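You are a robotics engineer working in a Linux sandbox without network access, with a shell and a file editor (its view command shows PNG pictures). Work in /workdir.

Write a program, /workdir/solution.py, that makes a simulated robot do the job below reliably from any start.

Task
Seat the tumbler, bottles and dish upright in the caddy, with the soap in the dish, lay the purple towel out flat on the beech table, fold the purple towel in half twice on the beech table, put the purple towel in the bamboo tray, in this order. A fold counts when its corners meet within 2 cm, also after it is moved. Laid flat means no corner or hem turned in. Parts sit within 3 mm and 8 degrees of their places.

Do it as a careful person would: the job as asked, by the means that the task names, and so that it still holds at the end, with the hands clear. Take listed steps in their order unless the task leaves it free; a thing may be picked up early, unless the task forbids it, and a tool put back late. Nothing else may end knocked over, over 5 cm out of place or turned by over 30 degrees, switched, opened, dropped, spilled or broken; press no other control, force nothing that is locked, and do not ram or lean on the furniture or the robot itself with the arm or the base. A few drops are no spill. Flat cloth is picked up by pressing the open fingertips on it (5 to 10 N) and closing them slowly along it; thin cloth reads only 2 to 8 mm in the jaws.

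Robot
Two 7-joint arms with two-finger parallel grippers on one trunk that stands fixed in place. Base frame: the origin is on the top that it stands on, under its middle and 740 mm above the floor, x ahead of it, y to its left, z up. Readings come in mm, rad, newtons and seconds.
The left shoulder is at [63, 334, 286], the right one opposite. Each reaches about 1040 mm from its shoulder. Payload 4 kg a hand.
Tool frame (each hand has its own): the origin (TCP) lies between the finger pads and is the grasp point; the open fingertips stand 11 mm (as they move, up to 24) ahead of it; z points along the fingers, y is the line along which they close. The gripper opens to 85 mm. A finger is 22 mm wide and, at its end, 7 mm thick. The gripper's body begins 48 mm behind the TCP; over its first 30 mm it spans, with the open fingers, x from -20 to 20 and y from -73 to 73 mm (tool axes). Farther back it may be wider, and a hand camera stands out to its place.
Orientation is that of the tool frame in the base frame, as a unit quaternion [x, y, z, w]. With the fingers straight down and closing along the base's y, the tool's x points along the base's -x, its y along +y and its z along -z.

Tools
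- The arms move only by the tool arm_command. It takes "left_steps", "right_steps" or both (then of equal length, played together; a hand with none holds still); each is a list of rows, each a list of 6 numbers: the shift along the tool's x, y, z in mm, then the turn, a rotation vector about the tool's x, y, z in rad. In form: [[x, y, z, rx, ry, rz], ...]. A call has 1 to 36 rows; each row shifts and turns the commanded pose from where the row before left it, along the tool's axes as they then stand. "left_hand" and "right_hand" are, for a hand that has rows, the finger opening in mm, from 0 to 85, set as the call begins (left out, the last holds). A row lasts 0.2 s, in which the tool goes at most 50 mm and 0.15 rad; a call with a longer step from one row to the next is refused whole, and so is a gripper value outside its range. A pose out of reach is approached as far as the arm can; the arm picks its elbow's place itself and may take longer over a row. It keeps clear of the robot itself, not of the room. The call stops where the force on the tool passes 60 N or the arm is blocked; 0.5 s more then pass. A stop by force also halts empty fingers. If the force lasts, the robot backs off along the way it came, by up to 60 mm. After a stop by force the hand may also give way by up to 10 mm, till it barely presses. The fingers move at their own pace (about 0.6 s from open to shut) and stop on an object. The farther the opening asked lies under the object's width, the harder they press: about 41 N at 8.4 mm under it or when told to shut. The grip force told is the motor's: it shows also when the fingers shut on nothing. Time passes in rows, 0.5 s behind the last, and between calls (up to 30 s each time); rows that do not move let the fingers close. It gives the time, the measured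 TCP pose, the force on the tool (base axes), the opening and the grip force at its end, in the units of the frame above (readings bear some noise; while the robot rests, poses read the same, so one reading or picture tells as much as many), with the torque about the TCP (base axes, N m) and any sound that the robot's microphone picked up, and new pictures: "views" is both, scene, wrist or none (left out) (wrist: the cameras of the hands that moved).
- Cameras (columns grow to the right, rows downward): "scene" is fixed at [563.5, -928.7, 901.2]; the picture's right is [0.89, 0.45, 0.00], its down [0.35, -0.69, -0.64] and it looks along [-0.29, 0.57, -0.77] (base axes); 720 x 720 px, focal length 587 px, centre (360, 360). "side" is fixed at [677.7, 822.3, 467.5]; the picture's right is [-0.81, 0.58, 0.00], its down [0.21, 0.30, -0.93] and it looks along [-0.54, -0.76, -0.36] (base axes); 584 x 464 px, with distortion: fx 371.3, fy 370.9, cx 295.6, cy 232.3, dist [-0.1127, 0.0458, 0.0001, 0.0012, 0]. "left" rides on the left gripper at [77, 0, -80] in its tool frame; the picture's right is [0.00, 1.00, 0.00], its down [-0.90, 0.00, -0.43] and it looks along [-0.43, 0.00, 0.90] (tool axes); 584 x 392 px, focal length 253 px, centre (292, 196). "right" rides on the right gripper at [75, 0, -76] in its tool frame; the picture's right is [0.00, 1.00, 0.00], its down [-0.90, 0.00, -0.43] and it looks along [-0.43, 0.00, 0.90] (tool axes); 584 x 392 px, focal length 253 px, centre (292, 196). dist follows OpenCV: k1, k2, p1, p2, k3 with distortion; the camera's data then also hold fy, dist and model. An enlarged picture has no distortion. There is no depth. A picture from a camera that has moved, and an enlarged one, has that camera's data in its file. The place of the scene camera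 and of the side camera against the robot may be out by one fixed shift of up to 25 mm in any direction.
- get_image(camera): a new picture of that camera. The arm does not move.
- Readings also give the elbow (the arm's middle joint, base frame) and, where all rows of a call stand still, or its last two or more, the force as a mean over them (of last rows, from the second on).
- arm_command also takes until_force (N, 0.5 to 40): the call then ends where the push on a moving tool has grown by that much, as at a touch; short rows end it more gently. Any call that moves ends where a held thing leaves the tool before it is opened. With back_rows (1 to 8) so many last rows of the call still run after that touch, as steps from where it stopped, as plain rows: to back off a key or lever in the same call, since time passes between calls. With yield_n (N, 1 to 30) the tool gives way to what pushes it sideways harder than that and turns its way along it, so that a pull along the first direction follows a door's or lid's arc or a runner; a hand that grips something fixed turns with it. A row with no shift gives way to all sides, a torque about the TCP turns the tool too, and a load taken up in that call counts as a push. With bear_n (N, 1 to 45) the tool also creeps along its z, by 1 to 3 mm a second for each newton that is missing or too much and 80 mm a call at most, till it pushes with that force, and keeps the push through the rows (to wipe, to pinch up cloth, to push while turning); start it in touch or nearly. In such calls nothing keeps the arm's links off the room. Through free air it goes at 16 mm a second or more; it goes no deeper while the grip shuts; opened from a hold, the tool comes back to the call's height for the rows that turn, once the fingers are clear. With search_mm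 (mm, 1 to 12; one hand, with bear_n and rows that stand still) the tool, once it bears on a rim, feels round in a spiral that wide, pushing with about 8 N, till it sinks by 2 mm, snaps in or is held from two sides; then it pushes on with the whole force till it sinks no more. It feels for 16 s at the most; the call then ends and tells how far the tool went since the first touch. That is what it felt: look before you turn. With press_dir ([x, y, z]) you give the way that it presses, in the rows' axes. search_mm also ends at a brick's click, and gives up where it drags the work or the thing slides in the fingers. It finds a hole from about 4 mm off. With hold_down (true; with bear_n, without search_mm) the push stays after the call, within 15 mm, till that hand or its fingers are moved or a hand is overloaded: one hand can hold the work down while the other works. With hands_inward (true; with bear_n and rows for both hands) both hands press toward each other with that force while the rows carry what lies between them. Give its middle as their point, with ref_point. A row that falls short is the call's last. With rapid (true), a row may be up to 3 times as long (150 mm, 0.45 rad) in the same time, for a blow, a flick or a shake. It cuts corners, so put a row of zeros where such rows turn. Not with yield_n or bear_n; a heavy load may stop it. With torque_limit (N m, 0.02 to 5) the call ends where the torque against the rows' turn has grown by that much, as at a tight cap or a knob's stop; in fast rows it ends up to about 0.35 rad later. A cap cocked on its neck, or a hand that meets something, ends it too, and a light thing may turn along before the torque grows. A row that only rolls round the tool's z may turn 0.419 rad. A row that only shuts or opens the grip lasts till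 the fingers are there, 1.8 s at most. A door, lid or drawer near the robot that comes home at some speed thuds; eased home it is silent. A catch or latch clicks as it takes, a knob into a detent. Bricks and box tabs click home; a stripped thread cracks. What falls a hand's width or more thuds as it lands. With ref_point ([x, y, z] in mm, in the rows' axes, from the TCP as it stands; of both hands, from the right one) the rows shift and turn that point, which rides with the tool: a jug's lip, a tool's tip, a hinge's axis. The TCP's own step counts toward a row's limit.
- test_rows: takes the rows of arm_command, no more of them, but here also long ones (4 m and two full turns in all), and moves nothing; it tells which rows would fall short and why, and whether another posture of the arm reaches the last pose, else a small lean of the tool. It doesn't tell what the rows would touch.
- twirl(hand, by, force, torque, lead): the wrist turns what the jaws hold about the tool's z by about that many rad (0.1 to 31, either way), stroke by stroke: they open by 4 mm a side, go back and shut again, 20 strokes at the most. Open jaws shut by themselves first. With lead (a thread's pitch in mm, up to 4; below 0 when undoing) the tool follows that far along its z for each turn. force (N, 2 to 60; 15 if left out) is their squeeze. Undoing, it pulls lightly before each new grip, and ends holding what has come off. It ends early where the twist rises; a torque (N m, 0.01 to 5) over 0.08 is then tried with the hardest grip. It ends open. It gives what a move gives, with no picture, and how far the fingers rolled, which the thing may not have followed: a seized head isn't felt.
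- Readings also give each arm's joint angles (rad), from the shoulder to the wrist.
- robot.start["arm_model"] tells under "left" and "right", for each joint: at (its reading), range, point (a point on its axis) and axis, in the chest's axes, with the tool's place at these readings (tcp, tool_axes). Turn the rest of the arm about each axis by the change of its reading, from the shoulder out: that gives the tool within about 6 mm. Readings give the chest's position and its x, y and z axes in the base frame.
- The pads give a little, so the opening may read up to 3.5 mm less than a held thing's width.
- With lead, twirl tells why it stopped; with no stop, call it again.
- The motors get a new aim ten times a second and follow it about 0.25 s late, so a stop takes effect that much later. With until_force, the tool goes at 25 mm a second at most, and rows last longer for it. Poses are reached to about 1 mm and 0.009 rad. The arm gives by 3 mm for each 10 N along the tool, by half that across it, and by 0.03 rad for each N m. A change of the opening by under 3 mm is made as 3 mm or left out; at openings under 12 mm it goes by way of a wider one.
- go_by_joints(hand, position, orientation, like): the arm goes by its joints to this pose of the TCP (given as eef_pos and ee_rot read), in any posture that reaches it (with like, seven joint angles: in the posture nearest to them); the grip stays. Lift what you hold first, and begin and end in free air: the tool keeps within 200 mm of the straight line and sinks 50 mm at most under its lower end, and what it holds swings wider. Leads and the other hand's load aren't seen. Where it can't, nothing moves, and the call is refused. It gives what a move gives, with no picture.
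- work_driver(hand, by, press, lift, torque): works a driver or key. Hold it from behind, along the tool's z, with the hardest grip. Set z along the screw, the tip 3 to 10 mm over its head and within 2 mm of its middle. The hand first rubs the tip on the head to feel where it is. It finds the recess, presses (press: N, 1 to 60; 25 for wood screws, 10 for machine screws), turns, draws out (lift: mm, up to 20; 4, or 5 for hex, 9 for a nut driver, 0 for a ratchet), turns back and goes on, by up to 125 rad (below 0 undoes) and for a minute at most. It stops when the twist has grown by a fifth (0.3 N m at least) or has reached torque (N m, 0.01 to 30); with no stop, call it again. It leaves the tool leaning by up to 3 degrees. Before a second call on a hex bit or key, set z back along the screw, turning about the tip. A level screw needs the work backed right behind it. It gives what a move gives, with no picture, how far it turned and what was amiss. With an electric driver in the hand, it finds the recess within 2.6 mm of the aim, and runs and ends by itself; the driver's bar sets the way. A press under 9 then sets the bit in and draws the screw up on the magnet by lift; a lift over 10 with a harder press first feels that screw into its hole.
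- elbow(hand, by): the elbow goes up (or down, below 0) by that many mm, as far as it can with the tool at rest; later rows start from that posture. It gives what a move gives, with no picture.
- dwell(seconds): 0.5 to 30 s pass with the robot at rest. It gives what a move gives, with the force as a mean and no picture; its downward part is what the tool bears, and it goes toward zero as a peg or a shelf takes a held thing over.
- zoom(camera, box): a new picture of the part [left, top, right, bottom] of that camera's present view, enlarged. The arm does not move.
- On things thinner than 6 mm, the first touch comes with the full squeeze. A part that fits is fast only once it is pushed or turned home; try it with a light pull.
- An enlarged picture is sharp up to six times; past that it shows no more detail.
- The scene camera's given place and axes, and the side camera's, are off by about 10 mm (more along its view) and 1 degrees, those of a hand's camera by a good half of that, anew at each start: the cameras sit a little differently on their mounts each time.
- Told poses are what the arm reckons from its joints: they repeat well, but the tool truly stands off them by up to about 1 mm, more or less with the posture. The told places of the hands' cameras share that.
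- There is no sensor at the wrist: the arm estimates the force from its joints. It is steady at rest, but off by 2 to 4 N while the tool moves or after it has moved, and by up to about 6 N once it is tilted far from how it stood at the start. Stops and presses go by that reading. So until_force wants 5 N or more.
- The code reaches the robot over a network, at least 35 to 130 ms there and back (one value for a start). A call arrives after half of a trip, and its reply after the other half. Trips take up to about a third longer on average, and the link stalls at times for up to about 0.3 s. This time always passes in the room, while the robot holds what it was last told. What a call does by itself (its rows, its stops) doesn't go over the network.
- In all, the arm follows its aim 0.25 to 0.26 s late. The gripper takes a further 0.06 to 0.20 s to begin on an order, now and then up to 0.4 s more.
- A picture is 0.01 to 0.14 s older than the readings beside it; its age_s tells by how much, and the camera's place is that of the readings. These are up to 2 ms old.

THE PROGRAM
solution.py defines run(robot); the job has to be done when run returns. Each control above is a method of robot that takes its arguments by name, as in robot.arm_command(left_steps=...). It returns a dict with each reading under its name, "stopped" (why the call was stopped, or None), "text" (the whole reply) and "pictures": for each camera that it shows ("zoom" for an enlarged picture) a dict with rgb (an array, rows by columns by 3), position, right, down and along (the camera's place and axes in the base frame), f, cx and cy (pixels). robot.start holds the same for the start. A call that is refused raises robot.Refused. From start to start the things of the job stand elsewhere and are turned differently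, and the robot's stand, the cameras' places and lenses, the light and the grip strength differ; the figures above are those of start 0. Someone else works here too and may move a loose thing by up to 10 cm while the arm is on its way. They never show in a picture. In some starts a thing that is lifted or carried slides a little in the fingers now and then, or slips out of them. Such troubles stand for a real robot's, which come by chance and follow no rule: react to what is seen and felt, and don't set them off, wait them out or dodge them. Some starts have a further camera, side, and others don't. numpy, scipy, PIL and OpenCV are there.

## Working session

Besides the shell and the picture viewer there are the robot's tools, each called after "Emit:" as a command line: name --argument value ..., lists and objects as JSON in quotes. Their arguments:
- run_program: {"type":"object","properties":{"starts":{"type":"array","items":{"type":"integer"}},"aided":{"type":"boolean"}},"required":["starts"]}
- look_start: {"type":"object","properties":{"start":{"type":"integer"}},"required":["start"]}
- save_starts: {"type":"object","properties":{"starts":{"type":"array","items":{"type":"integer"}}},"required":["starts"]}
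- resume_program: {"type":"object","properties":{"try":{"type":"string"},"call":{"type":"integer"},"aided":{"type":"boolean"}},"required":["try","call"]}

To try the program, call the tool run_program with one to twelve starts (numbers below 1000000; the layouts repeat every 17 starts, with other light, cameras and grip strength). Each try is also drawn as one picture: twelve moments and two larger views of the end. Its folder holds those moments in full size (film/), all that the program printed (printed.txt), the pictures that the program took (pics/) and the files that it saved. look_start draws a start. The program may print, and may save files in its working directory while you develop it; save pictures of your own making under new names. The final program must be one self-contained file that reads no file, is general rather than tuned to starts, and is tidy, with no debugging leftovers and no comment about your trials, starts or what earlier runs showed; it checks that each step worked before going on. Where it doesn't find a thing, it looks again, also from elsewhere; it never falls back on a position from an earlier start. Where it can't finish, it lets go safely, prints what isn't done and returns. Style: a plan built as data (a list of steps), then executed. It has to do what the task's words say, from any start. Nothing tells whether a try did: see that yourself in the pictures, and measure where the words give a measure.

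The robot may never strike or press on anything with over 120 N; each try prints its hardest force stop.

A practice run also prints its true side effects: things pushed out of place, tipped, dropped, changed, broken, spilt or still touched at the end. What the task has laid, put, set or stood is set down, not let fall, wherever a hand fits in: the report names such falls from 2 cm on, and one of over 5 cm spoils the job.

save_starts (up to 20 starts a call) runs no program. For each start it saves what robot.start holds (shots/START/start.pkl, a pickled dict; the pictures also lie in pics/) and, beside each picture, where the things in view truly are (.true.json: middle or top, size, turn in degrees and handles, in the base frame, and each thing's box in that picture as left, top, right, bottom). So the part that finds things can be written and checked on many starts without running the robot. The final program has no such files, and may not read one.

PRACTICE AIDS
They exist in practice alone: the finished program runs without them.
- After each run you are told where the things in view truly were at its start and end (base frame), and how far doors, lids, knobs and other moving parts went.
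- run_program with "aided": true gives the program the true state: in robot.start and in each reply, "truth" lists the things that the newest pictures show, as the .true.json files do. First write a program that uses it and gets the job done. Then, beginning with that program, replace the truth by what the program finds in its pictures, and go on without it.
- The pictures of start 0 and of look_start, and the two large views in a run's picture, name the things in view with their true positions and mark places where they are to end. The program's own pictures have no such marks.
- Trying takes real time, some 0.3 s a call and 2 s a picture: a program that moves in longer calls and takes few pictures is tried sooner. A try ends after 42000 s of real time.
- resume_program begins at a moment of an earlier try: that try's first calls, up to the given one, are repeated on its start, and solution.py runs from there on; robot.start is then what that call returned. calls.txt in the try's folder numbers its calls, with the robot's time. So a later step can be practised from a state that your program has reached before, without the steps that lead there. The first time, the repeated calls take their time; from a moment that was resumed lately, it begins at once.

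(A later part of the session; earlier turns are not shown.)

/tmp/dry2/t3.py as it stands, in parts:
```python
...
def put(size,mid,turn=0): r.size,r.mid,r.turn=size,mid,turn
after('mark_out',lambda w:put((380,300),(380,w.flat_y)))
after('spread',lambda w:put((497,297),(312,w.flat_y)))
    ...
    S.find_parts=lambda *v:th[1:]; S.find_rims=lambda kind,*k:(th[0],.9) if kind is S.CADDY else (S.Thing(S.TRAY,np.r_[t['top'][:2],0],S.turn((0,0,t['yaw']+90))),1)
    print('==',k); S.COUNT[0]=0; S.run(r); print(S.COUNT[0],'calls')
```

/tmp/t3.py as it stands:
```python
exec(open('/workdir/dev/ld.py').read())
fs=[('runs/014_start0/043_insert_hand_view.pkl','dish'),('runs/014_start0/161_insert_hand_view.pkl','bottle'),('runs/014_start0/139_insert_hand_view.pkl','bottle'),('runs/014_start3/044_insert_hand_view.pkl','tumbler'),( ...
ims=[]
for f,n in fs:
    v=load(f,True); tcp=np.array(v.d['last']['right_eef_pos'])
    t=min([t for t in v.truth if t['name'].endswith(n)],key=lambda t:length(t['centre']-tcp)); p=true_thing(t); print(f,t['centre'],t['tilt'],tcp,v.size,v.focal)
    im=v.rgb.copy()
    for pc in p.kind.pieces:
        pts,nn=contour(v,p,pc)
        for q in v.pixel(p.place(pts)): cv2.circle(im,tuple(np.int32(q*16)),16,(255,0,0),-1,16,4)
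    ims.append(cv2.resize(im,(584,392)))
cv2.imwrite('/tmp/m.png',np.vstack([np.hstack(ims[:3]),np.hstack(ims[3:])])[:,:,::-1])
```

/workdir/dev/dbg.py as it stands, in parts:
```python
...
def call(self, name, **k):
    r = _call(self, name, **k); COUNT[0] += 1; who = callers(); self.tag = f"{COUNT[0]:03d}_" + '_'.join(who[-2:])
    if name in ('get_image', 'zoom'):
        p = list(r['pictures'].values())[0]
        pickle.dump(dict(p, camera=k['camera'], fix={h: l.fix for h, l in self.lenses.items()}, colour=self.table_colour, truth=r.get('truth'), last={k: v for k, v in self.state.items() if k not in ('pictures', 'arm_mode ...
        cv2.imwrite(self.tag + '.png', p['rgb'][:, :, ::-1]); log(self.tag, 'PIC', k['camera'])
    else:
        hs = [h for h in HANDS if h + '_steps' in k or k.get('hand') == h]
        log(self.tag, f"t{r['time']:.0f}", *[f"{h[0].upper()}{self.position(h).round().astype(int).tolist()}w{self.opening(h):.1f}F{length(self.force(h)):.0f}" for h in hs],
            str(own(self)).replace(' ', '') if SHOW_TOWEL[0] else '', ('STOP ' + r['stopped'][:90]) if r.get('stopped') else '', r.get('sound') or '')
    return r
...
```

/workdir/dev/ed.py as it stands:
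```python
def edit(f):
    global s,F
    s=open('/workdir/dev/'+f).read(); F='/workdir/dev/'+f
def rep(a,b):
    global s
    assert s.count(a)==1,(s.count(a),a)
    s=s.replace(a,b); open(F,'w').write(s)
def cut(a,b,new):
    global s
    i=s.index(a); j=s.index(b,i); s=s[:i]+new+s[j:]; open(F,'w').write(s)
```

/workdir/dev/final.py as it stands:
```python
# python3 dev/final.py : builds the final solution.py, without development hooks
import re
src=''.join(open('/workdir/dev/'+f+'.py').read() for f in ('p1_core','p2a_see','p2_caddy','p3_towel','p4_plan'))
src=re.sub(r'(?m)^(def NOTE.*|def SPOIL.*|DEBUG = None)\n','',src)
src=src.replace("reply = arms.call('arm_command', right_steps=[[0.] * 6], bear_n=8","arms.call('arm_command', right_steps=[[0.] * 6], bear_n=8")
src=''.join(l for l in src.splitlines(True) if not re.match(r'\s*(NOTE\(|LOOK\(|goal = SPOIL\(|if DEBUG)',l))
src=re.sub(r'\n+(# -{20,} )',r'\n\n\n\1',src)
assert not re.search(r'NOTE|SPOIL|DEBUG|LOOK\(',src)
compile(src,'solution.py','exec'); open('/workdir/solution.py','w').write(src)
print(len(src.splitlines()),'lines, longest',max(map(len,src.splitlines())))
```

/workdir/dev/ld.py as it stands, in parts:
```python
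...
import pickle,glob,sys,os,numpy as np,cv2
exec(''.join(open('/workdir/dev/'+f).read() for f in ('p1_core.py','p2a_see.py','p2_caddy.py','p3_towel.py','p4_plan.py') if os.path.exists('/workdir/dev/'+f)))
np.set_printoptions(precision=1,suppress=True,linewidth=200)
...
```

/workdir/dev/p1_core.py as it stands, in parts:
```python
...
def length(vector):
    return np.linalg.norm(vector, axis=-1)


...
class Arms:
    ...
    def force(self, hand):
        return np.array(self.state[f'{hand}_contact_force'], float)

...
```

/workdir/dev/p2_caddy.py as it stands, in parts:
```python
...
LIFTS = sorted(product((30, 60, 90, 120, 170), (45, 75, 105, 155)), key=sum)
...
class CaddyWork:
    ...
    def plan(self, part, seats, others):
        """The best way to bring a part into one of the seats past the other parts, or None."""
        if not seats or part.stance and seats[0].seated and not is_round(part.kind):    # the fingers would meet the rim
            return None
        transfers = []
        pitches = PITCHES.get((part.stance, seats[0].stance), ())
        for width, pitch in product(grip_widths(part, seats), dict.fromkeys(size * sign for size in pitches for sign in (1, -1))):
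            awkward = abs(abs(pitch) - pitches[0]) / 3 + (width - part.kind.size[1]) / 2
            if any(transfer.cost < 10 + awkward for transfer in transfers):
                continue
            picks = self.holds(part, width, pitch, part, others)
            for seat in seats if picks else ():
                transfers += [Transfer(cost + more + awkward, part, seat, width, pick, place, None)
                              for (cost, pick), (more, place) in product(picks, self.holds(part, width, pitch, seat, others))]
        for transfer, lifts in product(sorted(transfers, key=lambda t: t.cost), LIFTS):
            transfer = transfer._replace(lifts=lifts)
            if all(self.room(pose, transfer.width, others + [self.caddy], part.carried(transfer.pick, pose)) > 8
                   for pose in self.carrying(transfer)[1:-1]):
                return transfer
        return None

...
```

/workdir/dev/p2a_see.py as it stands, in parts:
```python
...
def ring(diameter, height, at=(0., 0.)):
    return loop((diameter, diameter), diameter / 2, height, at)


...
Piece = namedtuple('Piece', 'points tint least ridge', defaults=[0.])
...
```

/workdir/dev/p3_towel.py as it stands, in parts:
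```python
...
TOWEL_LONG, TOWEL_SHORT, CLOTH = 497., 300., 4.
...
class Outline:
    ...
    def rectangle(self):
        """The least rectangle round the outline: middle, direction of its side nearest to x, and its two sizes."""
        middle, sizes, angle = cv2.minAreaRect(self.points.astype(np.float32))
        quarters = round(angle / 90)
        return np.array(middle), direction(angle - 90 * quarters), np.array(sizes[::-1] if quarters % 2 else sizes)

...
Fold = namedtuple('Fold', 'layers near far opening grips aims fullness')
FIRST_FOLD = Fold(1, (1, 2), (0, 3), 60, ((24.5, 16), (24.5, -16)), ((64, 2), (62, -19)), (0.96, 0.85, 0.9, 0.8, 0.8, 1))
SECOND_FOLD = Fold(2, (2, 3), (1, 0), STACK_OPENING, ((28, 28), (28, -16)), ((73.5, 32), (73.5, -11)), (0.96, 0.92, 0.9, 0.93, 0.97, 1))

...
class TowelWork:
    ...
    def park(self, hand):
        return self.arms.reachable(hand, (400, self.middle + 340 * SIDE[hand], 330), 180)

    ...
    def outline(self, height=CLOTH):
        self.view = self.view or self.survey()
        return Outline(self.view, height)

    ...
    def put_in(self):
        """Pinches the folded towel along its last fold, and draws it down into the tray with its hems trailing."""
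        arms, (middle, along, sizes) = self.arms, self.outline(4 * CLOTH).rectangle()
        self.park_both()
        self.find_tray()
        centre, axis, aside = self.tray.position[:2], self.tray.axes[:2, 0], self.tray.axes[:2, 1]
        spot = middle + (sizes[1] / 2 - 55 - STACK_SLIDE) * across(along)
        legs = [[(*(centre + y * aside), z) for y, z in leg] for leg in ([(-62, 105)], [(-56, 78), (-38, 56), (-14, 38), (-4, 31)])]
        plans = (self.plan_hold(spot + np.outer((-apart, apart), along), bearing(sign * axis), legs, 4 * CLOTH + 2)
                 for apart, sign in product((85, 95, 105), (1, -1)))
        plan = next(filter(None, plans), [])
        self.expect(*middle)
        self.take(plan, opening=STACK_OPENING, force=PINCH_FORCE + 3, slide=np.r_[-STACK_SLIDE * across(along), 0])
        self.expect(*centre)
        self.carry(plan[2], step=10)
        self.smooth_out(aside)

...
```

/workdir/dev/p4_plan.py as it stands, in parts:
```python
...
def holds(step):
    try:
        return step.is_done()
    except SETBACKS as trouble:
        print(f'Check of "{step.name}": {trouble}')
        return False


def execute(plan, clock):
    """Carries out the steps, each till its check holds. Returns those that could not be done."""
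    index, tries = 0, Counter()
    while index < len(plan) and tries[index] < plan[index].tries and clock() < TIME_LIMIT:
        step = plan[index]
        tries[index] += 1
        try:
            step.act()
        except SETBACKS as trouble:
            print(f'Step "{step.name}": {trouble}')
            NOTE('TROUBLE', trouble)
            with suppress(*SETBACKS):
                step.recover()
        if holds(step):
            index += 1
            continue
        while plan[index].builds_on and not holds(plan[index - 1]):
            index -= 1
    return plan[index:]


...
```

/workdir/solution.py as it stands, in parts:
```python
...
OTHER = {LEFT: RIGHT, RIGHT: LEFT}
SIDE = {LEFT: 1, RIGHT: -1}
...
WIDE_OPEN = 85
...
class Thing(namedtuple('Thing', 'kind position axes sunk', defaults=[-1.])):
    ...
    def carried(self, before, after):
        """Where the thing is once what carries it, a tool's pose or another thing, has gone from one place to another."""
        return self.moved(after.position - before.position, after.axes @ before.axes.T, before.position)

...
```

```bash
cd /workdir; cat > /tmp/e3.py <<'E'
exec(open('/workdir/dev/ed.py').read())
edit('p2_caddy.py')
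rep("for transfer, lifts in product(sorted(transfers, key=lambda t: t.cost), LIFTS):","for transfer, margin, lifts in product(sorted(transfers, key=lambda t: t.cost), (13, 8), LIFTS):")
rep("part.carried(transfer.pick, pose)) > 8\n","part.carried(transfer.pick, pose)) > margin\n")
E
python3 /tmp/e3.py; python3 dev/final.py; cd /tmp/dry; sed -e 's/^S.pickle=.*$/S.KINDS={"caddy":S.CADDY,"tumbler":S.TUMBLER,"bottle":S.BOTTLE,"dish":S.DISH,"soap":S.SOAP}; S.LIMIT=[0]; S.COUNT=[0]; S.SHOW_TOWEL=[False]/' -e "s/^after('mark_out',lambda w:put((380,300),(380,w.flat_y)))/after('mark_out',lambda w:(put((380,300),(380,w.flat_y)),S.SHOW_TOWEL.__setitem__(0,True)))/" -e "s/print('==',k);/print('==',k); S.SHOW_TOWEL[0]=False;/" t3.py > t3f.py; time python3 t3f.py 0 4 9 11 15 2>&1 | cut -c1-200; python3 -m pyflakes /workdir/solution.py 2>&1 | head; awk 'length>135' /workdir/solution.py | wc -l; grep -n -E 'reply|\bforce\(' /workdir/solution.py
```

```text
2102 lines, longest 137
== 0
The job is done.
0 calls
== 4
  ELBOW right (-131, [114.0, -213.0, 484.0]) ['take', 'arm_command']
The job is done.
0 calls
== 9
The job is done.
0 calls
== 11
The job is done.
0 calls
== 15
The job is done.
0 calls
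python3.13: No module named pyflakes
2
193:            reply = getattr(self.robot, name)(**arguments)
196:        self.state.update(reply)
197:        return reply
214:    def force(self, hand):
real	0m53.150s
user	0m55.738s
sys	0m2.085s
```

```bash
cd /workdir; cat > /tmp/e4.py <<'E'
exec(open('/workdir/dev/ed.py').read())
edit('p4_plan.py')
rep("""        if holds(step):
            index += 1
""","""        if holds(step):
            print(f'{clock():.0f} s, done: {step.name}')
            index += 1
""")
edit('p1_core.py')
rep("""    def force(self, hand):
        return np.array(self.state[f'{hand}_contact_force'], float)

""","")
edit('dbg.py')
rep("length(self.force(h))","length(self.state[h + '_contact_force'])")
E
python3 /tmp/e4.py; python3 dev/final.py; python3 - <<'E'
import ast,re,collections
src=open('/workdir/solution.py').read(); t=ast.parse(src)
words=collections.Counter(re.findall(r'\w+',src))
names=set()
for n in ast.walk(t):
    if isinstance(n,(ast.FunctionDef,ast.ClassDef)): names.add(n.name)
    if isinstance(n,ast.Name) and isinstance(n.ctx,ast.Store): names.add(n.id)
    if isinstance(n,ast.Attribute) and isinstance(n.ctx,ast.Store): names.add(n.attr)
    if isinstance(n,ast.alias): names.add(n.asname or n.name)
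print('once only:',[n for n in names if words[n]<2])
for f in ast.walk(t):
    if isinstance(f,ast.FunctionDef):
        st={n.id for n in ast.walk(f) if isinstance(n,ast.Name) and isinstance(n.ctx,ast.Store)}|{a.arg for a in f.args.args}
        ld={n.id for n in ast.walk(f) if isinstance(n,ast.Name) and isinstance(n.ctx,ast.Load)}
        if st-ld-{'_','self'}: print(f.name,st-ld-{'_','self'})
E
awk 'length>132{print FILENAME": "FNR": "length}' solution.py; cd /tmp/dry; python3 t3f.py 12 | tail -22; cd /workdir; cp solution.py dev/old/final_a.py
```

```text
2100 lines, longest 137
once only: ['run']
set_down {'held'}
put_in {'arms'}
solution.py: 500: 135
solution.py: 1461: 136
solution.py: 1476: 137
solution.py: 1554: 134
solution.py: 1643: 135
solution.py: 1935: 133
== 12
4 s, done: calibrate the hand cameras
15 s, done: find the caddy and its parts
27 s, done: seat part 1 of 6 in the caddy
41 s, done: seat part 2 of 6 in the caddy
62 s, done: seat part 3 of 6 in the caddy
74 s, done: seat part 4 of 6 in the caddy
86 s, done: seat part 5 of 6 in the caddy
98 s, done: seat part 6 of 6 in the caddy
101 s, done: find the tray
111 s, done: lay the towel out flat
137 s, done: fold the towel in half
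164 s, done: fold the towel in half again
184 s, done: put the towel in the tray
185 s, done: free the view of the caddy
187 s, done: see that the parts still sit in the caddy
188 s, done: take the hands clear
The job is done.
0 calls
```

```bash
cd /workdir; cat > /tmp/e5.py <<'E'
exec(open('/workdir/dev/ed.py').read())
edit('p3_towel.py')
rep("        arms, (middle, along, sizes) = self.arms, self.outline(4 * CLOTH).rectangle()\n","        middle, along, sizes = self.outline(4 * CLOTH).rectangle()\n")
E
python3 /tmp/e5.py; python3 dev/final.py; for n in 500 1461 1476 1554 1643 1935; do sed -n ${n}p solution.py; done; cd /tmp/dry; python3 t3f.py 3 | tail -3; cd /workdir; cp solution.py dev/old/final_a.py
```

```text
2100 lines, longest 137
TUMBLER = Kind('tumbler', (54, 54, 88), 27, [Piece(np.vstack([ring(51, 0), ring(54, 2), ring(54, 86.5)]), (-1, 0.6, 0.4), 0.2), MOUTH])
SECOND_FOLD = Fold(2, (2, 3), (1, 0), STACK_OPENING, ((28, 28), (28, -16)), ((73.5, 32), (73.5, -11)), (0.96, 0.92, 0.9, 0.93, 0.97, 1))
    out = [(TABLE_FRONT + 40 - hang + slope * share * hang, y, share * hang) for share, slope in ((0.7, 0.85), (0.47, 0.7), (0.24, 0.6))]
            arms.move({hand: arms.reachable(hand, (*(spot - 20 * direction(yaw)), height), yaw), OTHER[hand]: self.park(OTHER[hand])},
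                arms.move({hand: [arms.reachable(hand, (370, self.middle + aside * SIDE[hand], z), 180 + 90 * SIDE[hand] * (aside > 0))
                and self.overhang < CORNERS_APART - 1 and all(self.corner_gap(index, 2 * CLOTH) < CORNERS_APART for index in (3, 0)))
186 s, done: take the hands clear
The job is done.
0 calls
```

```bash
cd /workdir; cat > /tmp/e6.py <<'E'
exec(open('/workdir/dev/ed.py').read())
edit('p2a_see.py')
rep("27, [Piece(np.vstack([ring(51, 0)","27, [\n    Piece(np.vstack([ring(51, 0)")
edit('p3_towel.py')
rep("((64, 2), (62, -19)), (0.96","((64, 2), (62, -19)),\n                  (0.96")
rep("((73.5, 32), (73.5, -11)), (0.96","((73.5, 32), (73.5, -11)),\n                   (0.96")
rep("y, share * hang) for share, slope","y, share * hang)\n           for share, slope")
rep("""height), yaw), OTHER[hand]: self.park(OTHER[hand])},
                      openings={hand: WIDE_OPEN})""","""height), yaw),
                       OTHER[hand]: self.park(OTHER[hand])}, openings={hand: WIDE_OPEN})""")
rep("""z), 180 + 90 * SIDE[hand] * (aside > 0))
                                  for z in (420, 70)] for hand in holding}, step=35)""","""z),
                                                 180 + 90 * SIDE[hand] * (aside > 0))
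                                  for z in (420, 70)] for hand in holding}, step=35)""")
rep("CORNERS_APART - 1 and all(self.corner_gap","CORNERS_APART - 1\n                and all(self.corner_gap")
E
python3 /tmp/e6.py; python3 dev/final.py; python3 - <<'E'
import ast
print(ast.dump(ast.parse(open('/workdir/solution.py').read()))==ast.dump(ast.parse(open('/workdir/dev/old/final_a.py').read())))
E
cp solution.py dev/old/final_a.py; grep -n '#' solution.py | grep -v -- '# ---' | cut -c1-170
```

```text
2106 lines, longest 132
True
155:    balls((0, 0, -310), (0, 0, -115), 46),      # wrist
156:    balls((0, -50, -70), (0, 50, -70), 22),     # knuckles
157:    balls((-45, 0, -85), (-45, 0, -115), 20),   # cable box
158:    balls((45, 0, -110), (80, 0, -88), 19),     # camera
484:# A convex piece of a thing. Its tint weighs the logarithms of red, green and blue against the table's and is at
485:# least `least` on the piece. A piece with a `ridge` is a bright rim that wide, and not a filled shape.
487:# A kind of thing, with the origin in the middle of its foot.
677:# How the parts may rest: the kind, which of its axes lie along its outline and point up, the height of the face that
678:# shows from above, and that face's least area.
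731:GRIP_HEIGHT = {TUMBLER.name: 52., BOTTLE.name: 42., DISH.name: 8.5, SOAP.name: 14.}     # of the fingertips over the foot
735:# Angles between the tool and a part's axis, the best first, by the part's stance before and after it is moved.
741:# A way to move a part: the width it is held across, the tool's poses where it takes it and where it sets it down,
742:# and how high over these it carries it: as low as it can.
805:        self.measured = False   # whether the caddy's place is known closely
806:        self.touched = False    # whether any part has been taken up yet
807:        self.way_back = None    # where the part in the jaws was taken
808:        self.outermost = 0.     # the y up to which there is known to be table
1048:        if not seats or part.stance and seats[0].seated and not is_round(part.kind):    # the fingers would meet the rim
1179:        if kind is SOAP:    # the hand and the seated parts hide most of the caddy
1223:# A convex corner of an outline: where it is, its angle, its index on the outline and the directions of its sides.
1443:FINGERTIP = 23.     # ahead of the TCP
1447:DRAWN = 30.     # how far a pinch at an edge draws the cloth in
1456:# A fold carries the edge between the `near` corners (the right hand's, then the left's) over onto the `far` ones. The
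1457:# hands pinch at `grips` and let go at `aims`, each given as (inward from its corner, along the edge toward the left hand).
1458:# `fullness` shapes their arc. The outer layer of the second fold has the longer way round and falls short; the first
1459:# fold is laid a little askew, which shares that out between the upper and the lower half of the stack.
1498:        self.spot, self.view = None, None       # where the towel is expected, and its picture if it has lain still since
1499:        self.corners = {}                       # where its layers' corners were seen in that time
1500:        self.hangs = self.lays = 0              # how often it has been hung up, and laid out since then
1502:        self.overhang = 0.                      # how far the last fold juts out over the corners that it hides
1503:        self.stagger = 0.                       # how far apart the corners were that the second fold covers
1504:        self.slack = 0.                         # added to what the checks allow, as the tries go by
1626:            with suppress(Slip):    # cloth that clings to an open finger ends the move as it comes off
1744:        for leg, hand in product(plan[1:], HANDS):      # the pinch lies farther down the towel than the other grip
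1748:            # The corner is the lower layer's, so the long edge would hang folded in; turning the hands swings it open.
2045:# A step of the job. `is_done` checks its result, and `recover` frees the hands after trouble. A step that
2046:# `builds_on` the one before needs that one's result to hold when it is tried again.
2048:SETBACKS = (Trouble, ArithmeticError, LookupError, ValueError, cv2.error)     # the others come of useless pictures
2049:TIME_LIMIT = 1600.    # seconds
```

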